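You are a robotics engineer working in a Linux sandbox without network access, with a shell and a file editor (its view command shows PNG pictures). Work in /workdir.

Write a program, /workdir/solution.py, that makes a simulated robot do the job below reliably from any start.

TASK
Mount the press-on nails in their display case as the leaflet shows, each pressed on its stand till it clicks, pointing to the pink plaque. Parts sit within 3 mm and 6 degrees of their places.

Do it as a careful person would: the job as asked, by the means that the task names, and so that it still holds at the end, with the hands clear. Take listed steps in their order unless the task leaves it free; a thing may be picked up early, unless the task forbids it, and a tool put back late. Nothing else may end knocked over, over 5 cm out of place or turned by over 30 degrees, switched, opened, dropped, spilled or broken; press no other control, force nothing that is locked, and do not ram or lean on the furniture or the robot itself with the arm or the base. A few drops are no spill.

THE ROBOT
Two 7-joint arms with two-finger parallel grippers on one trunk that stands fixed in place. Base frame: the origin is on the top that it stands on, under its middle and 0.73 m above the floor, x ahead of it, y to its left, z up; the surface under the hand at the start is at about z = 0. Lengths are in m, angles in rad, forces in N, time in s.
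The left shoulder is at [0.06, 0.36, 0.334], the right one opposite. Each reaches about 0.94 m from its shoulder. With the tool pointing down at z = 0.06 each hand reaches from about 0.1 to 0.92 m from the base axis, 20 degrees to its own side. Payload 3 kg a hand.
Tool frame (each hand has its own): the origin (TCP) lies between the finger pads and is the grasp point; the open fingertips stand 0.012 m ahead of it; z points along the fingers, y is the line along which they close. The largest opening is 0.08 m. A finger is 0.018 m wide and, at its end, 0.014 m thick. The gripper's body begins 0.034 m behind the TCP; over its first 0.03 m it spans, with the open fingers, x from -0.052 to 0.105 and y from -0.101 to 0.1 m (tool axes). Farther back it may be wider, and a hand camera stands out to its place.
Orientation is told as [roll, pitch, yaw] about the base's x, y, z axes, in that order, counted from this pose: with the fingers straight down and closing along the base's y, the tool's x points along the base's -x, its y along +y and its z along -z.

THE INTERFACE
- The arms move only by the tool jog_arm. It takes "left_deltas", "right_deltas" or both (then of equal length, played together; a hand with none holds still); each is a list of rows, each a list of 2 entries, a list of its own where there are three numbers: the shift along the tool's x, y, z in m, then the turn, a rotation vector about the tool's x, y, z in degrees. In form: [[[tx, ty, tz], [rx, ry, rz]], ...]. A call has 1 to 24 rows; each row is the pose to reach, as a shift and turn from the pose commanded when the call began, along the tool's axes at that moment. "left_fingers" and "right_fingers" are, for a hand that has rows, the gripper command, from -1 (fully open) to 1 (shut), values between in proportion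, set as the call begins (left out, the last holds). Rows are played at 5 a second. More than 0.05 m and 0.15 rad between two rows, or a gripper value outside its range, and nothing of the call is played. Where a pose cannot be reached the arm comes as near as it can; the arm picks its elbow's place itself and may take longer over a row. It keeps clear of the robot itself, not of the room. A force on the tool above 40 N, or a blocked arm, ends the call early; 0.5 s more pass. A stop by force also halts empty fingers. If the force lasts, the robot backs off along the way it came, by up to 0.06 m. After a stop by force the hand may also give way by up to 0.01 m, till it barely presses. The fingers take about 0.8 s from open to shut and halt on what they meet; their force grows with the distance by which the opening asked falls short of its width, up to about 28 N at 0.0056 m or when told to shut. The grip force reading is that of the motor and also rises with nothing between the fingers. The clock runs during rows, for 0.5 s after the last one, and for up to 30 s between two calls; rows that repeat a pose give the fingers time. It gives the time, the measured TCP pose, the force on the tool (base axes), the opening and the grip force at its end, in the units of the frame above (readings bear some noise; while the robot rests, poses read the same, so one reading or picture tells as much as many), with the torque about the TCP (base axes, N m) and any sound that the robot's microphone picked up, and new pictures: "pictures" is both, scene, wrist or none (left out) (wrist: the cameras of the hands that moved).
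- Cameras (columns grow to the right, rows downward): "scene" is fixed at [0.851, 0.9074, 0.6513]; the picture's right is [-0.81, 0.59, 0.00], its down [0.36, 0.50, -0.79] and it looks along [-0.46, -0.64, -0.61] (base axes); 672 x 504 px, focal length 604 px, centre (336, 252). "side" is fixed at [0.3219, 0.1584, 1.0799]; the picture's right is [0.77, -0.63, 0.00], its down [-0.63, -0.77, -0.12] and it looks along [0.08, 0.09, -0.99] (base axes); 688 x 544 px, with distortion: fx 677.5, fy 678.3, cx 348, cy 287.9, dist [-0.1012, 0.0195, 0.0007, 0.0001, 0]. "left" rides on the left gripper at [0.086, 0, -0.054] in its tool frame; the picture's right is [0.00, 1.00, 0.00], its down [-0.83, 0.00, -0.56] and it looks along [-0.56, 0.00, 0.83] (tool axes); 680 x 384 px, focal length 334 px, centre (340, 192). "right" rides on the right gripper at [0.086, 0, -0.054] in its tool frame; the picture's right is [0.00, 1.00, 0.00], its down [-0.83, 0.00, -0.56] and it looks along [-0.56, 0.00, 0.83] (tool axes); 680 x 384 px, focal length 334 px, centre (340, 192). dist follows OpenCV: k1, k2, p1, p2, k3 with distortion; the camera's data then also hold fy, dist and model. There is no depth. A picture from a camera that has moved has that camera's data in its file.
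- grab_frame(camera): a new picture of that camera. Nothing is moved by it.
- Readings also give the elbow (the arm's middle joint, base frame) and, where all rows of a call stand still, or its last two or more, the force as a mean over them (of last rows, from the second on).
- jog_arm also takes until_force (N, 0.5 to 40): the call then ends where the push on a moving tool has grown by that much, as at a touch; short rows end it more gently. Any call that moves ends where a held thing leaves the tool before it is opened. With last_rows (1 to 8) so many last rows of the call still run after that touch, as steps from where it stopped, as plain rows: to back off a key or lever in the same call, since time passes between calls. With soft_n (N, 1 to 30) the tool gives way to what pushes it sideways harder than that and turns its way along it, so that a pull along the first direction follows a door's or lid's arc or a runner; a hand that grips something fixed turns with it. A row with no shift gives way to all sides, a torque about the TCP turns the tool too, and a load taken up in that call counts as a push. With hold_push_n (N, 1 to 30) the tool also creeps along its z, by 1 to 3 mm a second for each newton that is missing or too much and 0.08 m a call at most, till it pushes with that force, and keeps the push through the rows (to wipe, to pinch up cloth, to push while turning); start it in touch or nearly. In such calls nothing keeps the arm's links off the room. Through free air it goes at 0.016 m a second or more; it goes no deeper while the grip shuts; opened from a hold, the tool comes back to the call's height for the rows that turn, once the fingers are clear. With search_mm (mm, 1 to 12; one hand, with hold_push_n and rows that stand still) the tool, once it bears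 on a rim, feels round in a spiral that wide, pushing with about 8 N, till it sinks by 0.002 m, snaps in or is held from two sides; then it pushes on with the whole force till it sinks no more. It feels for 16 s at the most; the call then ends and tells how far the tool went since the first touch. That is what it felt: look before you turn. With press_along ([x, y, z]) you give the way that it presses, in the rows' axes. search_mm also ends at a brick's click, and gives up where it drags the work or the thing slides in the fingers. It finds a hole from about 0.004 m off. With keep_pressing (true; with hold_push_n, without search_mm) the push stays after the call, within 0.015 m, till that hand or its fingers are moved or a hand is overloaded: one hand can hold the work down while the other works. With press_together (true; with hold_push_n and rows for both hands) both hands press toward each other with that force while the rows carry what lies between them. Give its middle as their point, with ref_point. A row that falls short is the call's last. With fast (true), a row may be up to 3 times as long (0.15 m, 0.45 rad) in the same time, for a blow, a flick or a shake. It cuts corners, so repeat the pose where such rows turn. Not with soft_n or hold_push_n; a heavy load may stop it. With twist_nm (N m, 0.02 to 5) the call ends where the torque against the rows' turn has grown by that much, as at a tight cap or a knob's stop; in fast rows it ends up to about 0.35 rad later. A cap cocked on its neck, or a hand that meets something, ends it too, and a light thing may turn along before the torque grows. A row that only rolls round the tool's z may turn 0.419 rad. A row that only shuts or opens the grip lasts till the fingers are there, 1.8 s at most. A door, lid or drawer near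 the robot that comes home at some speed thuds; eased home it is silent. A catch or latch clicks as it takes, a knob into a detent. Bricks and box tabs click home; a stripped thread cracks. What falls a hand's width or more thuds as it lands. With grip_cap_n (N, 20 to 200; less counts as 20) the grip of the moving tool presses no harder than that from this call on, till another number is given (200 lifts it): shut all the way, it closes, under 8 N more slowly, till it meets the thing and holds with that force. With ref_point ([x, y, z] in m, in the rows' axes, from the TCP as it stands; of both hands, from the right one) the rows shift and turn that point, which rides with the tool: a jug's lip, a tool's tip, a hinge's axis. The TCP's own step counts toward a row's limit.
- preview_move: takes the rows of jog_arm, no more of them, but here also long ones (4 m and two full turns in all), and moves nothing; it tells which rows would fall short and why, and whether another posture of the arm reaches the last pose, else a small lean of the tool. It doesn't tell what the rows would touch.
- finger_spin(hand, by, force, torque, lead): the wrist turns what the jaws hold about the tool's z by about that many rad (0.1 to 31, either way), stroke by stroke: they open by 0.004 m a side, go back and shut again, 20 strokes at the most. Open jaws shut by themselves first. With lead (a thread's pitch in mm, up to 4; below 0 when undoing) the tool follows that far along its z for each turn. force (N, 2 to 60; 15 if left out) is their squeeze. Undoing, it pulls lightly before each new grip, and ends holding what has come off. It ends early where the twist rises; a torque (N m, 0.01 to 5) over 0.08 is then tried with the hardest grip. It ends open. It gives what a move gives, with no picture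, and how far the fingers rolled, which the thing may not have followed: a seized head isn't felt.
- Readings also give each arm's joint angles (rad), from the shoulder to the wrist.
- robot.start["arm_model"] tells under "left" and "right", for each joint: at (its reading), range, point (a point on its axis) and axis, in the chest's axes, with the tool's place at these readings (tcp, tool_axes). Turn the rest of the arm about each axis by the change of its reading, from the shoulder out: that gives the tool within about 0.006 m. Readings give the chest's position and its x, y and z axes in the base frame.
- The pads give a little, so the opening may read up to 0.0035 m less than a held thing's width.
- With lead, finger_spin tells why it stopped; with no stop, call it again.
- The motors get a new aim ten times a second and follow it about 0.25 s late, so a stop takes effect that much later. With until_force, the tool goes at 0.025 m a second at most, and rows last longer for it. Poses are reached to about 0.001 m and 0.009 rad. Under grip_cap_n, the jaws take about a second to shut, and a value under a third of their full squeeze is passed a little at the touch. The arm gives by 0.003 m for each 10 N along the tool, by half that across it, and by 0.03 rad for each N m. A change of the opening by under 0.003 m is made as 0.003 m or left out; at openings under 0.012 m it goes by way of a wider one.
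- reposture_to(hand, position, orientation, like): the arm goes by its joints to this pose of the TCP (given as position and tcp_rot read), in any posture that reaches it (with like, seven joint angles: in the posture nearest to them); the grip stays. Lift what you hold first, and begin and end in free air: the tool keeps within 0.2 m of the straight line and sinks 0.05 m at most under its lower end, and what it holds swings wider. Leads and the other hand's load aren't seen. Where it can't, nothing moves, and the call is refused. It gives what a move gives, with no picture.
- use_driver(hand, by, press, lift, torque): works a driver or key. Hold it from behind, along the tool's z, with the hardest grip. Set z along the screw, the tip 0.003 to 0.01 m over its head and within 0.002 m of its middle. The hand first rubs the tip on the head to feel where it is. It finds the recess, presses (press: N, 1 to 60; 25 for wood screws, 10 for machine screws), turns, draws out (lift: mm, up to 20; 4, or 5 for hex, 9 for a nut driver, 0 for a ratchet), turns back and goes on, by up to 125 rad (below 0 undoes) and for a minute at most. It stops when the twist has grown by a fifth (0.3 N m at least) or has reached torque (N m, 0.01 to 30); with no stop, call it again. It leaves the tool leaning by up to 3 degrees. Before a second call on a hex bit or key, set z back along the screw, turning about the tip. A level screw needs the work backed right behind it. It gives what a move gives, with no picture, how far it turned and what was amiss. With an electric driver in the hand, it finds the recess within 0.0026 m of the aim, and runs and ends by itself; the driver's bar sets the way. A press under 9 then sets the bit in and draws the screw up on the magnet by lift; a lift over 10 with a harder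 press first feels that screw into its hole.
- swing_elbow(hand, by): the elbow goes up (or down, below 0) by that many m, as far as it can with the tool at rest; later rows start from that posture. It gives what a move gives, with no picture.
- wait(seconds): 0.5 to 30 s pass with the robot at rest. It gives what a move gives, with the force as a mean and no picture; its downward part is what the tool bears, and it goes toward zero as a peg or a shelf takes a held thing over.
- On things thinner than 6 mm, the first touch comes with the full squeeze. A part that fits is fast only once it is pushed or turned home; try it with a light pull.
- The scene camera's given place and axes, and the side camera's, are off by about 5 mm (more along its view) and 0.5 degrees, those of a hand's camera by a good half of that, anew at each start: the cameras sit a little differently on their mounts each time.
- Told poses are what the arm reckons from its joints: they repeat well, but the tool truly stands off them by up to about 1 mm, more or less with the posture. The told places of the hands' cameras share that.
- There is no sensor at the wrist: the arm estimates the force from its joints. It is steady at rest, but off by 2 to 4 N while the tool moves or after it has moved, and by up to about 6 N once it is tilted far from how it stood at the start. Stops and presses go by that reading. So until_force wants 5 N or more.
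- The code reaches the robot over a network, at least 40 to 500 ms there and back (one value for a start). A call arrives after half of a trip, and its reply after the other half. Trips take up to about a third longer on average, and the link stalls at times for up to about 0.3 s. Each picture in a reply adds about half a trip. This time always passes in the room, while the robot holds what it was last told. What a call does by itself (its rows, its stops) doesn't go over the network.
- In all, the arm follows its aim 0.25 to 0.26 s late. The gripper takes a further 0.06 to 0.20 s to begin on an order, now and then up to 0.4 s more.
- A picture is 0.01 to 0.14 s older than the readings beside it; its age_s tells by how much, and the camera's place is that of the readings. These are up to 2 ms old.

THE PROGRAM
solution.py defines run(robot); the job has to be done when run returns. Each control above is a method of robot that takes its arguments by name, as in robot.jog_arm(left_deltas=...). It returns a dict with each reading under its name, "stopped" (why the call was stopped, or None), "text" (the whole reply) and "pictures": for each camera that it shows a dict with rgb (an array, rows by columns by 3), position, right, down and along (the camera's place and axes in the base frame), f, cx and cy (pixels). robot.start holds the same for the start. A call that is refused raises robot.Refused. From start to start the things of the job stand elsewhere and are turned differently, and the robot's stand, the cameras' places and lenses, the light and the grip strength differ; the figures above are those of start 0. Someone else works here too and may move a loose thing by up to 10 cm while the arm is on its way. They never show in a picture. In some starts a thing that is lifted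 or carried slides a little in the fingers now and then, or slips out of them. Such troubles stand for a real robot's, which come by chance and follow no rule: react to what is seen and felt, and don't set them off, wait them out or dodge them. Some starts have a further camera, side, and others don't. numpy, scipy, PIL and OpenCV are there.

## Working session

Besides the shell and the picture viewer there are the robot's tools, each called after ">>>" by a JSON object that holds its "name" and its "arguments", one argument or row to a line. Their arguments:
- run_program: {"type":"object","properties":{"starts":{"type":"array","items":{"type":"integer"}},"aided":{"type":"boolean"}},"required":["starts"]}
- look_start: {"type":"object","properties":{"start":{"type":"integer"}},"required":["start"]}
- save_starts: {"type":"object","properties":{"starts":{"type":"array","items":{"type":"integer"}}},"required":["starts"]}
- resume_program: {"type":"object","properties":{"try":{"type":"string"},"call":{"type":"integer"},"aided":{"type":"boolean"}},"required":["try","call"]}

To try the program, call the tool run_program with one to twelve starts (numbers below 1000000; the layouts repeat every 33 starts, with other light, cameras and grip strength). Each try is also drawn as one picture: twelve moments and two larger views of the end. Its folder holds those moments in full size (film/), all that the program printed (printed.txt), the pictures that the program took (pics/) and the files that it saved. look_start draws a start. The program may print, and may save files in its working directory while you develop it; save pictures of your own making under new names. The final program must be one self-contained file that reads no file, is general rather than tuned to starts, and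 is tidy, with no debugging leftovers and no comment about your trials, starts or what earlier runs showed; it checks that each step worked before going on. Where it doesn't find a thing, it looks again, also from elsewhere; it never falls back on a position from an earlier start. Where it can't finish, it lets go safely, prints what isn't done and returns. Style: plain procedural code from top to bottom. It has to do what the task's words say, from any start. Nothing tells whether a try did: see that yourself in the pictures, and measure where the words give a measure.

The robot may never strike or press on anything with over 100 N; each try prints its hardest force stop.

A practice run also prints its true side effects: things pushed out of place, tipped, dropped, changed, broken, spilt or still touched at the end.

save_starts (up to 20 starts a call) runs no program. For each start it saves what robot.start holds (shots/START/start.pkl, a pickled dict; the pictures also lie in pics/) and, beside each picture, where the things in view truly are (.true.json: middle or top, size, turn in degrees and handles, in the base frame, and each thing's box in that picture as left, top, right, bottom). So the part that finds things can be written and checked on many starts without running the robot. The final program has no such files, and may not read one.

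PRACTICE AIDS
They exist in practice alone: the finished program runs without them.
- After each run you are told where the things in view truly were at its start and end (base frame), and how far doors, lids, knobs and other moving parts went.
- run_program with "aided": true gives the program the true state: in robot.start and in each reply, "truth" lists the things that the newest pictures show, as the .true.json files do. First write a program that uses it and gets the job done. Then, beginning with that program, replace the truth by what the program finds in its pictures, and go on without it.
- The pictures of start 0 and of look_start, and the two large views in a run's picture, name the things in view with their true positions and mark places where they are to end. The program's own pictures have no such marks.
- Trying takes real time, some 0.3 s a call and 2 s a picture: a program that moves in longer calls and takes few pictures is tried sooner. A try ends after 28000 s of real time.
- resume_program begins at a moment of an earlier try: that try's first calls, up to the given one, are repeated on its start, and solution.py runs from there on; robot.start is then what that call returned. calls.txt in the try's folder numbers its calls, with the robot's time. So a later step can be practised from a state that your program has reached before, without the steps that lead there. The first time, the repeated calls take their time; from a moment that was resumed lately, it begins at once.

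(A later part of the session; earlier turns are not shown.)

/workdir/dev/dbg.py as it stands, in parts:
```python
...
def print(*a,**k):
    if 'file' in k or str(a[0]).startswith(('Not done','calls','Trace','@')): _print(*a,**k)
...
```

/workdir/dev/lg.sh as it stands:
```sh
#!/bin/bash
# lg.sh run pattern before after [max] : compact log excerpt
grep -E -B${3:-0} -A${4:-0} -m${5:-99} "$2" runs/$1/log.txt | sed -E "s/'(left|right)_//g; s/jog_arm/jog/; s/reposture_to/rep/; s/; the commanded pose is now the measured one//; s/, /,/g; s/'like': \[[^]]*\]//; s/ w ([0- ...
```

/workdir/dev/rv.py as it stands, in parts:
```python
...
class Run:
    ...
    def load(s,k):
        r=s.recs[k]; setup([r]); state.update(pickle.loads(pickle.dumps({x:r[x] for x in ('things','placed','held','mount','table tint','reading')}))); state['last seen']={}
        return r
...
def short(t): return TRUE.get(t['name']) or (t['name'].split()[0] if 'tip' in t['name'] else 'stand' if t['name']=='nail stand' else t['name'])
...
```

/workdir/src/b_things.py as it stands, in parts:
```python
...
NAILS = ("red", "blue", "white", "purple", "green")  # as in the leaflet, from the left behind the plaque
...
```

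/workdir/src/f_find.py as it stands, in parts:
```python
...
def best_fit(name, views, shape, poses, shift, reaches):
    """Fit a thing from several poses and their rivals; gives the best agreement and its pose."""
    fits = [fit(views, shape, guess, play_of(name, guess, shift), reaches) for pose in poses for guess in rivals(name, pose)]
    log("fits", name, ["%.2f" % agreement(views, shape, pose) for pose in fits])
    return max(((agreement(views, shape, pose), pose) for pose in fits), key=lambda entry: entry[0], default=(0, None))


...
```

```bash
cd /workdir && for s in 3 4 9 12; do echo "== $s"; W=200 dev/lg.sh 033_start$s "TROUBLE.*didn't click" 60 0 1 | grep -E "^# (plan|confirm [rw]|before|after|in hand|press)" | tail -n 16 | sed 's/agreement //; s/ mm / /; s/ deg//' | cut -c3-150 | awk '/^plan/{buf=""} {buf=buf"\n"$0} END{print buf}'; done
```

```text
== 3

plan red right cost 4.0 lean 0.45
confirm red 0.83 moved [-0.6 -0.9 -0.0 0.0 -0.0 -2.5] | err -0.3 0.2 0.2 yaw -1 tilt 0 true tilt 0
confirm red 0.84 moved [-0.0 0.1 -0.2 0.0 -0.0 0.5] | err -0.3 0.1 0.1 yaw -1 tilt 0 true tilt 0
before grip [-0.3 0.2 -0.2 -0.1 -0.1 -0.1]
after grip [-0.2 0.2 -0.0 -0.1 -0.1 -0.1] 0.0159
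in hand red 0.43 0.45 moved [0.0 0.6 -2.9 0.2 0.0 0.7] | err -0.1 -0.7 -1.6 yaw -1 tilt 0 true tilt 18
in hand red 0.41 0.45 moved [0.0 -0.2 -4.0 -0.1 0.0 0.8] | err 0.7 -1.2 -3.2 yaw -1 tilt 0 true tilt 19
press [1.7 -0.2 -2.8 0.3 0.0 -0.0] [-0.6,-2.2,8.6] False
press [1.4 -1.5 -2.9 0.4 0.0 0.1] [-1.8,-4.3,13.7] False
press [1.7 -1.7 -2.7 0.6 -0.1 0.1] [-1.9,-4.5,17.0] False
press [1.5 -1.6 -2.8 0.7 -0.1 0.1] [-1.2,-6.1,19.7] False
press [1.8 -1.0 -3.2 0.7 -0.1 0.2] [-0.3,-5.8,22.5] False
press [2.5 -0.6 -3.4 0.9 -0.1 0.1] [0.3,-6.0,24.8] False
press [2.5 -0.6 -3.5 0.9 -0.1 0.1] [0.0,-6.5,27.3] False
press [2.7 -0.5 -4.3 1.1 -0.2 0.2] [1.7,-7.6,31.3] False
== 4

confirm red 0.52 moved [0.0 -0.1 0.1 0.0 -0.0 0.4] | err 0.3 -0.0 0.6 yaw 1 tilt 0 true tilt 0
before grip [-0.0 -0.2 0.3 0.2 -0.1 -0.3]
after grip [-0.1 -0.3 0.3 0.2 -0.0 0.2] 0.0153
in hand red 0.34 0.20 moved [0.0 0.1 -0.3 -0.7 0.0 2.8] | err -0.0 -0.1 0.4 yaw 3 tilt 1 true tilt 17
in hand red 0.41 0.15 moved [-0.0 0.2 0.2 -1.2 0.0 2.5] | err -0.0 -0.1 0.6 yaw 3 tilt 1 true tilt 17
press [0.6 0.4 4.3 -0.2 -0.0 -0.1] [1.4,0.6,4.5] False
press [1.1 0.5 3.5 -0.3 0.1 -0.1] [1.5,-0.4,7.0] False
press [0.8 0.2 3.0 -0.3 0.1 -0.1] [1.3,-0.6,9.1] False
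press [0.7 0.9 2.9 -0.3 0.2 -0.1] [1.3,-0.8,12.2] False
press [1.0 0.6 2.7 -0.5 0.3 -0.1] [0.9,-0.8,15.3] False
press [0.8 0.8 2.6 -0.6 0.4 -0.1] [0.9,-0.3,18.5] False
press [0.6 0.6 2.5 -0.7 0.4 -0.1] [0.8,-0.9,20.9] False
press [0.7 0.7 2.1 -0.7 0.4 -0.1] [0.7,-0.8,24.6] False
press [1.1 1.1 2.0 -0.9 0.6 -0.1] [0.6,-2.2,29.6] False
press [0.1 0.5 0.0 -0.6 0.6 -0.1] [1.9,-1.9,26.6] False
press [0.2 0.4 -0.1 -0.7 0.7 -0.1] [0.7,-5.0,32.0] False
== 9

plan white right cost 3.4 lean 0.30
confirm white 0.63 moved [0.9 0.4 0.1 0.0 -0.0 -2.4] | err 0.4 0.5 0.2 yaw 0 tilt 0 true tilt 0
confirm white 0.50 moved [0.1 -0.1 -0.0 0.0 -0.0 -1.1] | err 0.4 0.6 0.2 yaw -1 tilt 0 true tilt 0
before grip [0.0 -0.1 0.1 -0.2 0.1 0.0]
after grip [0.1 -0.1 0.1 -0.2 0.1 0.0] 0.0139
in hand white 0.29 0.40 moved [-0.0 0.4 -2.8 0.1 0.0 0.6] | err 0.1 0.5 -3.2 yaw 2 tilt 0 true tilt 20
in hand white 0.36 0.29 moved [-0.1 -0.2 -2.2 -0.2 0.0 1.3] | err -0.3 0.5 -1.6 yaw 2 tilt 0 true tilt 20
press [0.6 0.1 -0.9 0.1 0.0 0.1] [0.4,-2.6,6.6] False
press [0.8 -0.0 -1.1 0.1 0.0 0.1] [-0.5,-3.2,12.1] False
press [2.0 0.5 -1.9 -0.0 0.1 0.1] [1.2,-2.3,4.8] False
press [4.3 0.5 -2.2 0.1 0.3 0.2] [1.2,-2.0,3.6] False
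press [4.2 0.3 -2.7 0.0 0.6 0.2] [4.4,5.5,27.0] False
press [4.1 0.3 -2.7 -0.1 0.6 0.2] [5.2,6.5,33.3] False
== 12

plan white left cost 0.9 lean -0.00
confirm white 0.69 moved [-0.8 0.1 0.1 0.0 -0.0 2.3] | err 0.3 -0.0 -0.0 yaw -1 tilt 0 true tilt 1
confirm white 0.66 moved [0.2 0.2 0.0 0.0 -0.0 0.7] | err 0.4 0.2 0.0 yaw 0 tilt 0 true tilt 1
before grip [-0.3 -0.0 0.2 0.1 0.2 -0.2]
after grip [-0.3 -0.0 0.2 0.1 0.2 -0.2] 0.0133
in hand white 0.52 0.12 moved [0.1 0.0 0.4 -0.1 -0.0 -1.1] | err 0.1 -0.4 0.4 yaw -0 tilt 0 true tilt 6
in hand white 0.64 0.12 moved [0.0 0.1 0.1 -0.5 -0.0 -0.8] | err -0.1 -0.5 0.3 yaw -1 tilt 1 true tilt 6
press [-0.4 -0.3 1.5 0.1 -0.0 -0.2] [-2.2,-1.9,7.1] False
press [-0.2 -0.4 1.0 0.2 -0.2 -0.1] [-2.1,-1.7,10.2] False
press [-0.1 -0.6 0.3 0.3 -0.2 -0.1] [-0.7,-2.3,13.4] False
press [-0.1 -0.7 0.3 0.3 -0.2 -0.1] [-3.1,-3.5,18.8] False
press [-0.5 -0.7 -0.4 0.4 -0.3 -0.1] [-2.4,-5.1,24.9] False
press [-0.6 -0.7 -0.6 0.5 -0.3 -0.1] [-3.1,-6.0,28.1] False
press [-0.7 -0.5 -1.0 0.5 -0.3 -0.1] [-3.9,-4.3,32.4] False
```

```bash
cd /workdir/dev && cat > g4.py <<'E'
from rv import *
for d in sorted(glob.glob('/workdir/runs/0[23]*/views.pkl')):
    R=pickle.load(open(d,'rb')); last={}
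    for k,r in enumerate(R):
        for t in r['truth'] or []:
            n=short(t)
            if n in ('stand',*NAILS): continue
            c=np.array(t['centre'][:2])
            if n in last and np.linalg.norm(c-last[n][0])>.02 and not (n=='cover' and len(r['placed'])>=10): print(d[14:25],n,'pics',last[n][1]+1,k+1,(c-last[n][0]).round(3),'yaw',round(t['yaw']-last[n][2]),'placed',len(r['placed']),r['held'] and r['held']['name'])
            last[n]=(c,k,t['yaw'])
E
python3 g4.py
```

```text
024_start10 nail polish bottle pics 1 1 [-0.06 -0.11] yaw 21 placed 0 None
024_start10 nail polish bottle pics 1 2 [0.06 0.11] yaw -21 placed 0 None
024_start10 nail polish bottle pics 2 2 [-0.06 -0.11] yaw 21 placed 0 None
024_start10 nail polish bottle pics 2 3 [0.06 0.11] yaw -21 placed 0 None
024_start10 nail polish bottle pics 3 3 [-0.06 -0.11] yaw 21 placed 0 None
024_start10 nail polish bottle pics 3 4 [0.06 0.11] yaw -21 placed 0 None
024_start10 nail polish bottle pics 4 4 [-0.06 -0.11] yaw 21 placed 0 None
024_start10 nail polish bottle pics 4 5 [0.06 0.11] yaw -21 placed 0 None
024_start10 nail polish bottle pics 5 5 [-0.06 -0.11] yaw 21 placed 0 None
024_start10 nail polish bottle pics 5 6 [0.06 0.11] yaw -21 placed 0 None
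024_start10 nail polish bottle pics 6 6 [-0.06 -0.11] yaw 21 placed 0 None
024_start10 nail polish bottle pics 6 7 [0.06 0.11] yaw -21 placed 0 None
024_start10 nail polish bottle pics 7 7 [-0.06 -0.11] yaw 21 placed 0 None
024_start10 nail polish bottle pics 7 8 [0.06 0.11] yaw -21 placed 0 None
024_start10 nail polish bottle pics 8 8 [-0.06 -0.11] yaw 21 placed 0 None
024_start10 nail polish bottle pics 8 9 [0.06 0.11] yaw -21 placed 0 None
024_start10 nail polish bottle pics 9 9 [-0.06 -0.11] yaw 21 placed 0 None
024_start10 nail polish bottle pics 9 10 [0.06 0.11] yaw -21 placed 0 None
024_start10 nail polish bottle pics 10 10 [-0.06 -0.11] yaw 21 placed 0 None
024_start10 nail polish bottle pics 10 11 [0.06 0.11] yaw -21 placed 0 None
024_start10 nail polish bottle pics 11 11 [-0.06 -0.11] yaw 21 placed 0 None
024_start10 nail polish bottle pics 11 12 [0.06 0.11] yaw -21 placed 0 None
024_start10 nail polish bottle pics 12 12 [-0.06 -0.11] yaw 21 placed 0 None
024_start10 nail polish bottle pics 12 13 [0.06 0.11] yaw -21 placed 0 stand 0
024_start10 nail polish bottle pics 13 13 [-0.06 -0.11] yaw 21 placed 0 stand 0
024_start10 nail polish bottle pics 13 14 [0.06 0.11] yaw -21 placed 0 stand 0
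024_start10 nail polish bottle pics 14 14 [-0.06 -0.11] yaw 21 placed 0 stand 0
024_start10 nail polish bottle pics 14 15 [0.06 0.11] yaw -21 placed 0 stand 0
024_start10 nail polish bottle pics 15 15 [-0.06 -0.11] yaw 21 placed 0 stand 0
024_start10 nail polish bottle pics 15 16 [0.06 0.11] yaw -21 placed 1 None
024_start10 nail polish bottle pics 16 16 [-0.06 -0.11] yaw 21 placed 1 None
024_start10 nail polish bottle pics 16 26 [0.06 0.11] yaw -21 placed 2 None
024_start10 nail polish bottle pics 26 26 [-0.06 -0.11] yaw 21 placed 2 None
024_start10 nail polish bottle pics 26 27 [0.06 0.11] yaw -21 placed 2 None
024_start10 nail polish bottle pics 27 27 [-0.06 -0.11] yaw 21 placed 2 None
024_start10 nail polish bottle pics 27 28 [0.06 0.11] yaw -21 placed 2 stand 1
024_start10 nail polish bottle pics 28 28 [-0.06 -0.11] yaw 21 placed 2 stand 1
024_start10 nail polish bottle pics 28 29 [0.06 0.11] yaw -21 placed 2 stand 1
024_start10 nail polish bottle pics 29 29 [-0.06 -0.11] yaw 21 placed 2 stand 1
024_start10 nail polish bottle pics 29 30 [0.06 0.11] yaw -21 placed 2 stand 1
024_start10 nail polish bottle pics 30 30 [-0.06 -0.11] yaw 21 placed 2 stand 1
024_start10 nail polish bottle pics 30 31 [0.06 0.11] yaw -21 placed 3 None
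024_start10 nail polish bottle pics 31 31 [-0.06 -0.11] yaw 21 placed 3 None
024_start10 nail polish bottle pics 31 32 [0.06 0.11] yaw -21 placed 3 None
024_start10 nail polish bottle pics 32 32 [-0.06 -0.11] yaw 21 placed 3 None
024_start10 nail polish bottle pics 32 33 [0.06 0.11] yaw -21 placed 3 None
024_start10 nail polish bottle pics 33 33 [-0.06 -0.11] yaw 21 placed 3 None
024_start10 nail polish bottle pics 33 34 [0.06 0.11] yaw -21 placed 3 stand 4
024_start10 nail polish bottle pics 34 34 [-0.06 -0.11] yaw 21 placed 3 stand 4
025_start11 nail polish bottle pics 1 1 [-0.11  0.06] yaw 4 placed 0 None
025_start11 nail polish bottle pics 1 2 [ 0.11 -0.06] yaw -4 placed 0 None
025_start11 nail polish bottle pics 2 2 [-0.11  0.06] yaw 4 placed 0 None
025_start11 nail polish bottle pics 2 3 [ 0.11 -0.06] yaw -4 placed 0 None
025_start11 nail polish bottle pics 3 3 [-0.11  0.06] yaw 4 placed 0 None
025_start11 nail polish bottle pics 3 4 [ 0.11 -0.06] yaw -4 placed 0 None
025_start11 nail polish bottle pics 4 4 [-0.11  0.06] yaw 4 placed 0 None
025_start11 nail polish bottle pics 4 5 [ 0.11 -0.06] yaw -4 placed 0 None
025_start11 nail polish bottle pics 5 5 [-0.11  0.06] yaw 4 placed 0 None
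025_start11 nail polish bottle pics 5 6 [ 0.11 -0.06] yaw -4 placed 0 None
025_start11 nail polish bottle pics 6 6 [-0.11  0.06] yaw 4 placed 0 None
025_start11 nail polish bottle pics 6 7 [ 0.11 -0.06] yaw -4 placed 0 None
025_start11 nail polish bottle pics 7 7 [-0.11  0.06] yaw 4 placed 0 None
025_start11 nail polish bottle pics 7 8 [ 0.11 -0.06] yaw -4 placed 0 None
025_start11 nail polish bottle pics 8 8 [-0.11  0.06] yaw 4 placed 0 None
025_start11 nail polish bottle pics 8 9 [ 0.11 -0.06] yaw -4 placed 0 None
025_start11 nail polish bottle pics 9 9 [-0.11  0.06] yaw 4 placed 0 None
025_start11 nail polish bottle pics 9 10 [ 0.11 -0.06] yaw -4 placed 0 None
025_start11 nail polish bottle pics 10 10 [-0.11  0.06] yaw 4 placed 0 None
025_start11 nail polish bottle pics 10 11 [ 0.11 -0.06] yaw -4 placed 0 None
025_start11 nail polish bottle pics 11 11 [-0.11  0.06] yaw 4 placed 0 None
025_start11 nail polish bottle pics 11 12 [ 0.11 -0.06] yaw -4 placed 0 None
025_start11 nail polish bottle pics 12 12 [-0.11  0.06] yaw 4 placed 0 None
025_start11 nail polish bottle pics 12 13 [ 0.11 -0.06] yaw -4 placed 0 stand 0
025_start11 nail polish bottle pics 13 13 [-0.11  0.06] yaw 4 placed 0 stand 0
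025_start11 nail polish bottle pics 13 14 [ 0.11 -0.06] yaw -4 placed 0 stand 0
025_start11 nail polish bottle pics 14 14 [-0.11  0.06] yaw 4 placed 0 stand 0
025_start11 nail polish bottle pics 14 15 [ 0.11 -0.06] yaw -4 placed 0 stand 0
025_start11 nail polish bottle pics 15 15 [-0.11  0.06] yaw 4 placed 0 stand 0
025_start11 nail polish bottle pics 15 16 [ 0.11 -0.06] yaw -4 placed 1 None
025_start11 nail polish bottle pics 16 16 [-0.11  0.06] yaw 4 placed 1 None
025_start11 nail polish bottle pics 16 40 [ 0.11 -0.06] yaw -4 placed 3 None
025_start11 nail polish bottle pics 40 40 [-0.11  0.06] yaw 4 placed 3 None
025_start11 nail polish bottle pics 40 41 [ 0.11 -0.06] yaw -4 placed 3 None
025_start11 nail polish bottle pics 41 41 [-0.11  0.06] yaw 4 placed 3 None
025_start11 nail polish bottle pics 41 42 [ 0.11 -0.06] yaw -4 placed 3 red
025_start11 nail polish bottle pics 42 42 [-0.11  0.06] yaw 4 placed 3 red
025_start11 nail polish bottle pics 42 43 [ 0.11 -0.06] yaw -4 placed 3 red
025_start11 nail polish bottle pics 43 43 [-0.11  0.06] yaw 4 placed 3 red
025_start11 nail polish bottle pics 43 44 [ 0.11 -0.06] yaw -4 placed 3 red
025_start11 nail polish bottle pics 44 44 [-0.11  0.06] yaw 4 placed 3 red
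025_start11 nail polish bottle pics 44 45 [ 0.11 -0.06] yaw -4 placed 3 None
025_start11 nail polish bottle pics 45 45 [-0.11  0.06] yaw 4 placed 3 None
025_start11 nail polish bottle pics 45 46 [ 0.11 -0.06] yaw -4 placed 3 None
025_start11 nail polish bottle pics 46 46 [-0.11  0.06] yaw 4 placed 3 None
025_start11 nail polish bottle pics 46 47 [ 0.11 -0.06] yaw -4 placed 3 None
025_start11 nail polish bottle pics 47 47 [-0.11  0.06] yaw 4 placed 3 None
025_start11 nail polish bottle pics 47 48 [ 0.11 -0.06] yaw -4 placed 3 None
025_start11 nail polish bottle pics 48 48 [-0.11  0.06] yaw 4 placed 3 None
025_start11 nail polish bottle pics 48 49 [ 0.11 -0.06] yaw -4 placed 3 purple
025_start11 nail polish bottle pics 49 49 [-0.11  0.06] yaw 4 placed 3 purple
025_start11 nail polish bottle pics 49 50 [ 0.11 -0.06] yaw -4 placed 3 None
025_start11 nail polish bottle pics 50 50 [-0.11  0.06] yaw 4 placed 3 None
025_start11 cover pics 53 54 [-0.32  0.07] yaw 146 placed 3 cover
025_start11 cover pics 54 55 [0.08 0.02] yaw -12 placed 3 None
025_start13 nail polish bottle pics 1 1 [-0.06 -0.11] yaw 21 placed 0 None
025_start13 nail polish bottle pics 1 2 [0.06 0.11] yaw -21 placed 0 None
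025_start13 nail polish bottle pics 2 2 [-0.06 -0.11] yaw 21 placed 0 None
025_start13 nail polish bottle pics 2 3 [0.06 0.11] yaw -21 placed 0 None
025_start13 nail polish bottle pics 3 3 [-0.06 -0.11] yaw 21 placed 0 None
025_start13 nail polish bottle pics 3 4 [0.06 0.11] yaw -21 placed 0 None
025_start13 nail polish bottle pics 4 4 [-0.06 -0.11] yaw 21 placed 0 None
025_start13 nail polish bottle pics 4 5 [0.06 0.11] yaw -21 placed 0 None
025_start13 nail polish bottle pics 5 5 [-0.06 -0.11] yaw 21 placed 0 None
025_start13 nail polish bottle pics 5 6 [0.06 0.11] yaw -21 placed 0 None
025_start13 nail polish bottle pics 6 6 [-0.06 -0.11] yaw 21 placed 0 None
025_start13 nail polish bottle pics 6 7 [0.06 0.11] yaw -21 placed 0 None
025_start13 nail polish bottle pics 7 7 [-0.06 -0.11] yaw 21 placed 0 None
025_start13 nail polish bottle pics 7 8 [0.06 0.11] yaw -21 placed 0 None
025_start13 nail polish bottle pics 8 8 [-0.06 -0.11] yaw 21 placed 0 None
025_start13 nail polish bottle pics 8 9 [0.06 0.11] yaw -21 placed 0 None
025_start13 nail polish bottle pics 9 9 [-0.06 -0.11] yaw 21 placed 0 None
025_start13 nail polish bottle pics 9 10 [0.06 0.11] yaw -21 placed 0 None
025_start13 nail polish bottle pics 10 10 [-0.06 -0.11] yaw 21 placed 0 None
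025_start13 nail polish bottle pics 10 11 [0.06 0.11] yaw -21 placed 0 None
025_start13 nail polish bottle pics 11 11 [-0.06 -0.11] yaw 21 placed 0 None
025_start13 nail polish bottle pics 11 12 [0.06 0.11] yaw -21 placed 0 None
025_start13 nail polish bottle pics 12 12 [-0.06 -0.11] yaw 21 placed 0 None
025_start13 nail polish bottle pics 12 13 [0.06 0.11] yaw -21 placed 0 stand 2
025_start13 nail polish bottle pics 13 13 [-0.06 -0.11] yaw 21 placed 0 stand 2
025_start13 nail polish bottle pics 13 14 [0.06 0.11] yaw -21 placed 0 stand 2
025_start13 nail polish bottle pics 14 14 [-0.06 -0.11] yaw 21 placed 0 stand 2
025_start13 nail polish bottle pics 14 15 [0.06 0.11] yaw -21 placed 0 stand 2
025_start13 nail polish bottle pics 15 15 [-0.06 -0.11] yaw 21 placed 0 stand 2
025_start13 nail polish bottle pics 15 16 [0.06 0.11] yaw -21 placed 1 None
025_start13 nail polish bottle pics 16 16 [-0.06 -0.11] yaw 21 placed 1 None
025_start13 nail polish bottle pics 16 17 [0.06 0.11] yaw -21 placed 1 None
025_start13 nail polish bottle pics 17 17 [-0.06 -0.11] yaw 21 placed 1 None
025_start13 nail polish bottle pics 17 18 [0.06 0.11] yaw -21 placed 1 None
025_start13 nail polish bottle pics 18 18 [-0.06 -0.11] yaw 21 placed 1 None
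025_start13 nail polish bottle pics 18 19 [0.06 0.11] yaw -21 placed 1 stand 0
025_start13 nail polish bottle pics 19 19 [-0.06 -0.11] yaw 21 placed 1 stand 0
025_start13 nail polish bottle pics 19 20 [0.06 0.11] yaw -21 placed 1 stand 0
025_start13 nail polish bottle pics 20 20 [-0.06 -0.11] yaw 21 placed 1 stand 0
025_start13 nail polish bottle pics 20 21 [0.06 0.11] yaw -21 placed 1 stand 0
025_start13 nail polish bottle pics 21 21 [-0.06 -0.11] yaw 21 placed 1 stand 0
025_start13 nail polish bottle pics 21 22 [0.06 0.11] yaw -21 placed 2 None
025_start13 nail polish bottle pics 22 22 [-0.06 -0.11] yaw 21 placed 2 None
025_start13 cover pics 76 77 [-0.15  0.05] yaw -200 placed 5 cover
025_start29 nail polish bottle pics 1 1 [-0.06 -0.11] yaw 21 placed 0 None
025_start29 nail polish bottle pics 1 2 [0.06 0.11] yaw -21 placed 0 None
025_start29 nail polish bottle pics 2 2 [-0.06 -0.11] yaw 21 placed 0 None
025_start29 nail polish bottle pics 2 3 [0.06 0.11] yaw -21 placed 0 None
025_start29 nail polish bottle pics 3 3 [-0.06 -0.11] yaw 21 placed 0 None
025_start29 nail polish bottle pics 3 4 [0.06 0.11] yaw -21 placed 0 None
025_start29 nail polish bottle pics 4 4 [-0.06 -0.11] yaw 21 placed 0 None
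025_start29 nail polish bottle pics 4 5 [0.06 0.11] yaw -21 placed 0 None
025_start29 nail polish bottle pics 5 5 [-0.06 -0.11] yaw 21 placed 0 None
025_start29 nail polish bottle pics 5 6 [0.06 0.11] yaw -21 placed 0 None
025_start29 nail polish bottle pics 6 6 [-0.06 -0.11] yaw 21 placed 0 None
025_start29 nail polish bottle pics 6 7 [0.06 0.11] yaw -21 placed 0 None
025_start29 nail polish bottle pics 7 7 [-0.06 -0.11] yaw 21 placed 0 None
025_start29 nail polish bottle pics 7 8 [0.06 0.11] yaw -21 placed 0 None
025_start29 nail polish bottle pics 8 8 [-0.06 -0.11] yaw 21 placed 0 None
025_start29 nail polish bottle pics 8 9 [0.06 0.11] yaw -21 placed 0 None
025_start29 nail polish bottle pics 9 9 [-0.06 -0.11] yaw 21 placed 0 None
025_start29 nail polish bottle pics 9 10 [0.06 0.11] yaw -21 placed 0 None
025_start29 nail polish bottle pics 10 10 [-0.06 -0.11] yaw 21 placed 0 None
025_start29 nail polish bottle pics 10 11 [0.06 0.11] yaw -21 placed 0 None
025_start29 nail polish bottle pics 11 11 [-0.06 -0.11] yaw 21 placed 0 None
025_start29 nail polish bottle pics 11 12 [0.06 0.11] yaw -21 placed 0 None
025_start29 nail polish bottle pics 12 12 [-0.06 -0.11] yaw 21 placed 0 None
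025_start29 nail polish bottle pics 12 13 [0.06 0.11] yaw -21 placed 0 stand 4
025_start29 nail polish bottle pics 13 13 [-0.06 -0.11] yaw 21 placed 0 stand 4
025_start29 nail polish bottle pics 13 14 [0.06 0.11] yaw -21 placed 0 stand 4
025_start29 nail polish bottle pics 14 14 [-0.06 -0.11] yaw 21 placed 0 stand 4
025_start29 nail polish bottle pics 14 15 [0.06 0.11] yaw -21 placed 0 stand 4
025_start29 nail polish bottle pics 15 15 [-0.06 -0.11] yaw 21 placed 0 stand 4
025_start29 nail polish bottle pics 15 16 [0.06 0.11] yaw -21 placed 1 None
025_start29 nail polish bottle pics 16 16 [-0.06 -0.11] yaw 21 placed 1 None
025_start29 nail polish bottle pics 16 17 [0.06 0.11] yaw -21 placed 1 None
025_start29 nail polish bottle pics 17 17 [-0.06 -0.11] yaw 21 placed 1 None
025_start29 nail polish bottle pics 17 17 [0.77 0.77] yaw -3 placed 1 None
025_start29 nail polish bottle pics 17 18 [-0.71 -0.67] yaw -18 placed 1 None
025_start29 nail polish bottle pics 18 18 [-0.06 -0.11] yaw 21 placed 1 None
025_start29 nail polish bottle pics 18 18 [0.77 0.77] yaw -3 placed 1 None
025_start29 nail polish bottle pics 18 19 [-0.71 -0.67] yaw -18 placed 1 stand 0
025_start29 nail polish bottle pics 19 19 [-0.06 -0.11] yaw 21 placed 1 stand 0
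025_start29 nail polish bottle pics 19 19 [0.77 0.77] yaw -3 placed 1 stand 0
025_start29 nail polish bottle pics 19 20 [-0.71 -0.67] yaw -18 placed 1 stand 0
025_start29 nail polish bottle pics 20 20 [-0.06 -0.11] yaw 21 placed 1 stand 0
025_start29 nail polish bottle pics 20 21 [0.06 0.11] yaw -21 placed 1 stand 0
025_start29 nail polish bottle pics 21 21 [-0.06 -0.11] yaw 21 placed 1 stand 0
025_start29 nail polish bottle pics 21 22 [0.06 0.11] yaw -21 placed 2 None
025_start29 nail polish bottle pics 22 22 [-0.06 -0.11] yaw 21 placed 2 None
025_start29 nail polish bottle pics 22 23 [0.06 0.11] yaw -21 placed 2 None
025_start29 nail polish bottle pics 23 23 [-0.06 -0.11] yaw 21 placed 2 None
025_start29 nail polish bottle pics 23 24 [0.06 0.11] yaw -21 placed 2 None
< truncated lines 198-2319 >
...ics 1 1 [-0.06 -0.11] yaw 21 placed 0 None
033_start5/ nail polish bottle pics 1 2 [0.06 0.11] yaw -21 placed 0 None
033_start5/ nail polish bottle pics 2 2 [-0.06 -0.11] yaw 21 placed 0 None
033_start5/ nail polish bottle pics 2 3 [0.06 0.11] yaw -21 placed 0 None
033_start5/ nail polish bottle pics 3 3 [-0.06 -0.11] yaw 21 placed 0 None
033_start5/ nail polish bottle pics 3 4 [0.06 0.11] yaw -21 placed 0 None
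033_start5/ nail polish bottle pics 4 4 [-0.06 -0.11] yaw 21 placed 0 None
033_start5/ nail polish bottle pics 4 5 [0.06 0.11] yaw -21 placed 0 None
033_start5/ nail polish bottle pics 5 5 [-0.06 -0.11] yaw 21 placed 0 None
033_start5/ nail polish bottle pics 5 6 [0.06 0.11] yaw -21 placed 0 None
033_start5/ nail polish bottle pics 6 6 [-0.06 -0.11] yaw 21 placed 0 None
033_start5/ nail polish bottle pics 6 7 [0.06 0.11] yaw -21 placed 0 None
033_start5/ nail polish bottle pics 7 7 [-0.06 -0.11] yaw 21 placed 0 None
033_start5/ nail polish bottle pics 7 8 [0.06 0.11] yaw -21 placed 0 None
033_start5/ nail polish bottle pics 8 8 [-0.06 -0.11] yaw 21 placed 0 None
033_start5/ nail polish bottle pics 8 9 [0.06 0.11] yaw -21 placed 0 None
033_start5/ nail polish bottle pics 9 9 [-0.06 -0.11] yaw 21 placed 0 None
033_start5/ nail polish bottle pics 9 10 [0.06 0.11] yaw -21 placed 0 None
033_start5/ nail polish bottle pics 10 10 [-0.06 -0.11] yaw 21 placed 0 None
033_start5/ base pics 15 16 [ 0.03 -0.03] yaw -24 placed 0 None
033_start5/ nail polish bottle pics 10 16 [0.06 0.11] yaw -21 placed 0 None
033_start5/ nail polish bottle pics 16 16 [-0.06 -0.11] yaw 21 placed 0 None
033_start5/ nail polish bottle pics 16 17 [0.06 0.11] yaw -21 placed 0 None
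033_start5/ nail polish bottle pics 17 17 [-0.06 -0.11] yaw 21 placed 0 None
033_start5/ nail polish bottle pics 17 18 [0.06 0.11] yaw -21 placed 0 None
033_start5/ nail polish bottle pics 18 18 [-0.06 -0.11] yaw 21 placed 0 None
033_start5/ nail polish bottle pics 18 19 [0.06 0.11] yaw -21 placed 0 None
033_start5/ nail polish bottle pics 19 19 [-0.06 -0.11] yaw 21 placed 0 None
033_start5/ nail polish bottle pics 19 22 [0.06 0.11] yaw -21 placed 0 None
033_start5/ nail polish bottle pics 22 22 [-0.06 -0.11] yaw 21 placed 0 None
033_start5/ nail polish bottle pics 22 23 [0.06 0.11] yaw -21 placed 0 None
033_start5/ nail polish bottle pics 23 23 [-0.06 -0.11] yaw 21 placed 0 None
033_start6/ nail polish bottle pics 1 1 [-0.06 -0.11] yaw 21 placed 0 None
033_start6/ nail polish bottle pics 1 2 [0.06 0.11] yaw -21 placed 0 None
033_start6/ nail polish bottle pics 2 2 [-0.06 -0.11] yaw 21 placed 0 None
033_start6/ nail polish bottle pics 2 3 [0.06 0.11] yaw -21 placed 0 None
033_start6/ nail polish bottle pics 3 3 [-0.06 -0.11] yaw 21 placed 0 None
033_start6/ nail polish bottle pics 3 4 [0.06 0.11] yaw -21 placed 0 None
033_start6/ nail polish bottle pics 4 4 [-0.06 -0.11] yaw 21 placed 0 None
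033_start6/ nail polish bottle pics 4 5 [0.06 0.11] yaw -21 placed 0 None
033_start6/ nail polish bottle pics 5 5 [-0.06 -0.11] yaw 21 placed 0 None
033_start6/ nail polish bottle pics 5 6 [0.06 0.11] yaw -21 placed 0 None
033_start6/ nail polish bottle pics 6 6 [-0.06 -0.11] yaw 21 placed 0 None
033_start6/ nail polish bottle pics 6 7 [0.06 0.11] yaw -21 placed 0 None
033_start6/ nail polish bottle pics 7 7 [-0.06 -0.11] yaw 21 placed 0 None
033_start6/ nail polish bottle pics 7 8 [0.06 0.11] yaw -21 placed 0 None
033_start6/ nail polish bottle pics 8 8 [-0.06 -0.11] yaw 21 placed 0 None
033_start6/ nail polish bottle pics 8 9 [0.06 0.11] yaw -21 placed 0 None
033_start6/ nail polish bottle pics 9 9 [-0.06 -0.11] yaw 21 placed 0 None
033_start6/ nail polish bottle pics 9 10 [0.06 0.11] yaw -21 placed 0 None
033_start6/ nail polish bottle pics 10 10 [-0.06 -0.11] yaw 21 placed 0 None
033_start6/ nail polish bottle pics 10 11 [0.06 0.11] yaw -21 placed 0 None
033_start6/ nail polish bottle pics 11 11 [-0.06 -0.11] yaw 21 placed 0 None
033_start6/ nail polish bottle pics 11 12 [0.06 0.11] yaw -21 placed 0 None
033_start6/ nail polish bottle pics 12 12 [-0.06 -0.11] yaw 21 placed 0 None
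033_start6/ nail polish bottle pics 12 13 [0.06 0.11] yaw -21 placed 0 stand 2
033_start6/ nail polish bottle pics 13 13 [-0.06 -0.11] yaw 21 placed 0 stand 2
033_start6/ nail polish bottle pics 13 14 [0.06 0.11] yaw -21 placed 0 stand 2
033_start6/ nail polish bottle pics 14 14 [-0.06 -0.11] yaw 21 placed 0 stand 2
033_start6/ nail polish bottle pics 14 15 [0.06 0.11] yaw -21 placed 1 None
033_start6/ nail polish bottle pics 15 15 [-0.06 -0.11] yaw 21 placed 1 None
033_start6/ nail polish bottle pics 15 24 [0.06 0.11] yaw -21 placed 2 None
033_start6/ nail polish bottle pics 24 24 [-0.06 -0.11] yaw 21 placed 2 None
033_start6/ nail polish bottle pics 24 25 [0.06 0.11] yaw -21 placed 2 None
033_start6/ nail polish bottle pics 25 25 [-0.06 -0.11] yaw 21 placed 2 None
033_start6/ nail polish bottle pics 25 26 [0.06 0.11] yaw -21 placed 2 stand 3
033_start6/ nail polish bottle pics 26 26 [-0.06 -0.11] yaw 21 placed 2 stand 3
033_start6/ nail polish bottle pics 26 27 [0.06 0.11] yaw -21 placed 2 stand 3
033_start6/ nail polish bottle pics 27 27 [-0.06 -0.11] yaw 21 placed 2 stand 3
033_start6/ nail polish bottle pics 27 28 [0.06 0.11] yaw -21 placed 3 None
033_start6/ nail polish bottle pics 28 28 [-0.06 -0.11] yaw 21 placed 3 None
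033_start6/ nail polish bottle pics 28 29 [0.83 0.88] yaw 1 placed 3 None
033_start6/ nail polish bottle pics 30 34 [-0.77 -0.77] yaw -22 placed 4 None
033_start6/ nail polish bottle pics 34 34 [-0.06 -0.11] yaw 21 placed 4 None
033_start6/ nail polish bottle pics 34 35 [0.06 0.11] yaw -21 placed 4 None
033_start6/ nail polish bottle pics 35 35 [-0.06 -0.11] yaw 21 placed 4 None
033_start6/ nail polish bottle pics 35 36 [0.06 0.11] yaw -21 placed 4 None
033_start6/ nail polish bottle pics 36 36 [-0.06 -0.11] yaw 21 placed 4 None
033_start6/ nail polish bottle pics 36 37 [0.06 0.11] yaw -21 placed 4 None
033_start6/ nail polish bottle pics 37 37 [-0.06 -0.11] yaw 21 placed 4 None
033_start6/ nail polish bottle pics 37 38 [0.06 0.11] yaw -21 placed 4 None
033_start6/ nail polish bottle pics 38 38 [-0.06 -0.11] yaw 21 placed 4 None
033_start6/ nail polish bottle pics 38 39 [0.06 0.11] yaw -21 placed 4 None
033_start6/ nail polish bottle pics 39 39 [-0.06 -0.11] yaw 21 placed 4 None
033_start6/ nail polish bottle pics 39 40 [0.06 0.11] yaw -21 placed 4 None
033_start6/ rack pics 61 62 [0.04 0.  ] yaw 13 placed 8 None
033_start7/ cover pics 18 19 [ 0.09 -0.04] yaw 3 placed 1 None
033_start8/ nail polish bottle pics 1 1 [-0.11  0.06] yaw 4 placed 0 None
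033_start8/ nail polish bottle pics 1 2 [ 0.11 -0.06] yaw -4 placed 0 None
033_start8/ nail polish bottle pics 2 2 [-0.11  0.06] yaw 4 placed 0 None
033_start8/ nail polish bottle pics 2 3 [ 0.11 -0.06] yaw -4 placed 0 None
033_start8/ nail polish bottle pics 3 3 [-0.11  0.06] yaw 4 placed 0 None
033_start8/ nail polish bottle pics 3 4 [ 0.11 -0.06] yaw -4 placed 0 None
033_start8/ nail polish bottle pics 4 4 [-0.11  0.06] yaw 4 placed 0 None
033_start8/ nail polish bottle pics 4 5 [ 0.11 -0.06] yaw -4 placed 0 None
033_start8/ nail polish bottle pics 5 5 [-0.11  0.06] yaw 4 placed 0 None
033_start8/ nail polish bottle pics 5 6 [ 0.11 -0.06] yaw -4 placed 0 None
033_start8/ nail polish bottle pics 6 6 [-0.11  0.06] yaw 4 placed 0 None
033_start8/ nail polish bottle pics 6 7 [ 0.11 -0.06] yaw -4 placed 0 None
033_start8/ nail polish bottle pics 7 7 [-0.11  0.06] yaw 4 placed 0 None
033_start8/ nail polish bottle pics 7 8 [ 0.11 -0.06] yaw -4 placed 0 None
033_start8/ nail polish bottle pics 8 8 [-0.11  0.06] yaw 4 placed 0 None
033_start8/ nail polish bottle pics 8 9 [ 0.11 -0.06] yaw -4 placed 0 None
033_start8/ nail polish bottle pics 9 9 [-0.11  0.06] yaw 4 placed 0 None
033_start8/ nail polish bottle pics 9 10 [ 0.11 -0.06] yaw -4 placed 0 None
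033_start8/ nail polish bottle pics 10 10 [-0.11  0.06] yaw 4 placed 0 None
033_start8/ nail polish bottle pics 10 19 [ 0.11 -0.06] yaw -4 placed 1 None
033_start8/ nail polish bottle pics 19 19 [-0.11  0.06] yaw 4 placed 1 None
033_start8/ nail polish bottle pics 19 20 [ 0.11 -0.06] yaw -4 placed 1 None
033_start8/ nail polish bottle pics 20 20 [-0.11  0.06] yaw 4 placed 1 None
033_start8/ nail polish bottle pics 20 21 [ 0.11 -0.06] yaw -4 placed 1 stand 1
033_start8/ nail polish bottle pics 21 21 [-0.11  0.06] yaw 4 placed 1 stand 1
033_start8/ nail polish bottle pics 21 22 [ 0.11 -0.06] yaw -4 placed 1 stand 1
033_start8/ nail polish bottle pics 22 22 [-0.11  0.06] yaw 4 placed 1 stand 1
033_start8/ nail polish bottle pics 22 23 [ 0.11 -0.06] yaw -4 placed 2 None
033_start8/ nail polish bottle pics 23 23 [-0.11  0.06] yaw 4 placed 2 None
033_start8/ nail polish bottle pics 23 38 [ 0.11 -0.06] yaw -4 placed 4 None
033_start8/ nail polish bottle pics 38 38 [-0.11  0.06] yaw 4 placed 4 None
033_start8/ nail polish bottle pics 38 39 [ 0.11 -0.06] yaw -4 placed 4 None
033_start8/ nail polish bottle pics 39 39 [-0.11  0.06] yaw 4 placed 4 None
033_start8/ cover pics 39 40 [0.04 0.05] yaw -106 placed 4 None
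033_start8/ nail polish bottle pics 39 40 [ 0.11 -0.06] yaw -4 placed 4 None
033_start8/ nail polish bottle pics 40 40 [-0.11  0.06] yaw 4 placed 4 None
033_start8/ nail polish bottle pics 40 41 [ 0.11 -0.06] yaw -4 placed 4 None
033_start8/ nail polish bottle pics 41 41 [-0.11  0.06] yaw 4 placed 4 None
033_start8/ nail polish bottle pics 41 42 [ 0.11 -0.06] yaw -4 placed 4 None
033_start8/ nail polish bottle pics 42 42 [-0.11  0.06] yaw 4 placed 4 None
033_start8/ nail polish bottle pics 42 43 [ 0.11 -0.06] yaw -4 placed 4 None
033_start8/ nail polish bottle pics 43 43 [-0.11  0.06] yaw 4 placed 4 None
033_start8/ nail polish bottle pics 43 44 [ 0.11 -0.06] yaw -4 placed 4 None
033_start8/ nail polish bottle pics 44 44 [-0.11  0.06] yaw 4 placed 4 None
033_start8/ nail polish bottle pics 44 45 [ 0.11 -0.06] yaw -4 placed 4 None
033_start8/ nail polish bottle pics 45 45 [-0.11  0.06] yaw 4 placed 4 None
033_start8/ nail polish bottle pics 45 46 [ 0.11 -0.06] yaw -4 placed 4 None
033_start8/ nail polish bottle pics 46 46 [-0.11  0.06] yaw 4 placed 4 None
033_start8/ nail polish bottle pics 46 47 [ 0.11 -0.06] yaw -4 placed 4 None
033_start8/ nail polish bottle pics 47 47 [-0.11  0.06] yaw 4 placed 4 None
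033_start8/ nail polish bottle pics 47 48 [ 0.11 -0.06] yaw -4 placed 4 None
033_start8/ nail polish bottle pics 48 48 [-0.11  0.06] yaw 4 placed 4 None
033_start8/ nail polish bottle pics 48 49 [ 0.11 -0.06] yaw -4 placed 4 None
033_start8/ nail polish bottle pics 49 49 [-0.11  0.06] yaw 4 placed 4 None
033_start9/ nail polish bottle pics 1 1 [-0.11  0.06] yaw 4 placed 0 None
033_start9/ nail polish bottle pics 1 2 [ 0.11 -0.06] yaw -4 placed 0 None
033_start9/ nail polish bottle pics 2 2 [-0.11  0.06] yaw 4 placed 0 None
033_start9/ nail polish bottle pics 2 3 [ 0.11 -0.06] yaw -4 placed 0 None
033_start9/ nail polish bottle pics 3 3 [-0.11  0.06] yaw 4 placed 0 None
033_start9/ nail polish bottle pics 3 4 [ 0.11 -0.06] yaw -4 placed 0 None
033_start9/ nail polish bottle pics 4 4 [-0.11  0.06] yaw 4 placed 0 None
033_start9/ nail polish bottle pics 4 5 [ 0.11 -0.06] yaw -4 placed 0 None
033_start9/ nail polish bottle pics 5 5 [-0.11  0.06] yaw 4 placed 0 None
033_start9/ nail polish bottle pics 5 6 [ 0.11 -0.06] yaw -4 placed 0 None
033_start9/ nail polish bottle pics 6 6 [-0.11  0.06] yaw 4 placed 0 None
033_start9/ nail polish bottle pics 6 7 [ 0.11 -0.06] yaw -4 placed 0 None
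033_start9/ nail polish bottle pics 7 7 [-0.11  0.06] yaw 4 placed 0 None
033_start9/ nail polish bottle pics 7 8 [ 0.11 -0.06] yaw -4 placed 0 None
033_start9/ nail polish bottle pics 8 8 [-0.11  0.06] yaw 4 placed 0 None
033_start9/ nail polish bottle pics 8 9 [ 0.11 -0.06] yaw -4 placed 0 None
033_start9/ nail polish bottle pics 9 9 [-0.11  0.06] yaw 4 placed 0 None
033_start9/ nail polish bottle pics 9 10 [ 0.11 -0.06] yaw -4 placed 0 None
033_start9/ nail polish bottle pics 10 10 [-0.11  0.06] yaw 4 placed 0 None
033_start9/ nail polish bottle pics 10 29 [ 0.11 -0.06] yaw -4 placed 3 None
033_start9/ nail polish bottle pics 29 29 [-0.11  0.06] yaw 4 placed 3 None
033_start9/ nail polish bottle pics 29 30 [ 0.11 -0.06] yaw -4 placed 3 None
033_start9/ nail polish bottle pics 30 30 [-0.11  0.06] yaw 4 placed 3 None
033_start9/ nail polish bottle pics 30 31 [ 0.11 -0.06] yaw -4 placed 3 stand 3
033_start9/ nail polish bottle pics 31 31 [-0.11  0.06] yaw 4 placed 3 stand 3
033_start9/ nail polish bottle pics 31 32 [ 0.11 -0.06] yaw -4 placed 3 stand 3
033_start9/ nail polish bottle pics 32 32 [-0.11  0.06] yaw 4 placed 3 stand 3
033_start9/ nail polish bottle pics 32 33 [ 0.11 -0.06] yaw -4 placed 4 None
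033_start9/ nail polish bottle pics 33 33 [-0.11  0.06] yaw 4 placed 4 None
033_start9/ nail polish bottle pics 33 39 [ 0.11 -0.06] yaw -4 placed 5 None
033_start9/ nail polish bottle pics 39 39 [-0.11  0.06] yaw 4 placed 5 None
033_start9/ nail polish bottle pics 39 40 [ 0.11 -0.06] yaw -4 placed 5 None
033_start9/ nail polish bottle pics 40 40 [-0.11  0.06] yaw 4 placed 5 None
033_start9/ nail polish bottle pics 40 41 [ 0.11 -0.06] yaw -4 placed 5 red
033_start9/ nail polish bottle pics 41 41 [-0.11  0.06] yaw 4 placed 5 red
033_start9/ nail polish bottle pics 41 42 [ 0.11 -0.06] yaw -4 placed 5 red
033_start9/ nail polish bottle pics 42 42 [-0.11  0.06] yaw 4 placed 5 red
033_start9/ nail polish bottle pics 42 43 [ 0.11 -0.06] yaw -4 placed 6 None
033_start9/ nail polish bottle pics 43 43 [-0.11  0.06] yaw 4 placed 6 None
033_start9/ nail polish bottle pics 43 44 [ 0.11 -0.06] yaw -4 placed 6 None
033_start9/ nail polish bottle pics 44 44 [-0.11  0.06] yaw 4 placed 6 None
033_start9/ nail polish bottle pics 44 45 [ 0.11 -0.06] yaw -4 placed 6 None
033_start9/ nail polish bottle pics 45 45 [-0.11  0.06] yaw 4 placed 6 None
033_start9/ nail polish bottle pics 45 46 [ 0.11 -0.06] yaw -4 placed 6 blue
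033_start9/ nail polish bottle pics 46 46 [-0.11  0.06] yaw 4 placed 6 blue
033_start9/ nail polish bottle pics 46 47 [ 0.11 -0.06] yaw -4 placed 6 blue
033_start9/ nail polish bottle pics 47 47 [-0.11  0.06] yaw 4 placed 6 blue
033_start9/ nail polish bottle pics 47 48 [ 0.11 -0.06] yaw -4 placed 7 None
033_start9/ nail polish bottle pics 48 48 [-0.11  0.06] yaw 4 placed 7 None
033_start9/ nail polish bottle pics 48 49 [ 0.11 -0.06] yaw -4 placed 7 None
033_start9/ nail polish bottle pics 49 49 [-0.11  0.06] yaw 4 placed 7 None
033_start9/ nail polish bottle pics 49 50 [ 0.11 -0.06] yaw -4 placed 7 None
033_start9/ nail polish bottle pics 50 50 [-0.11  0.06] yaw 4 placed 7 None
033_start9/ nail polish bottle pics 50 51 [ 0.11 -0.06] yaw -4 placed 7 white
033_start9/ nail polish bottle pics 51 51 [-0.11  0.06] yaw 4 placed 7 white
033_start9/ nail polish bottle pics 51 52 [ 0.11 -0.06] yaw -4 placed 7 white
033_start9/ nail polish bottle pics 52 52 [-0.11  0.06] yaw 4 placed 7 white
```

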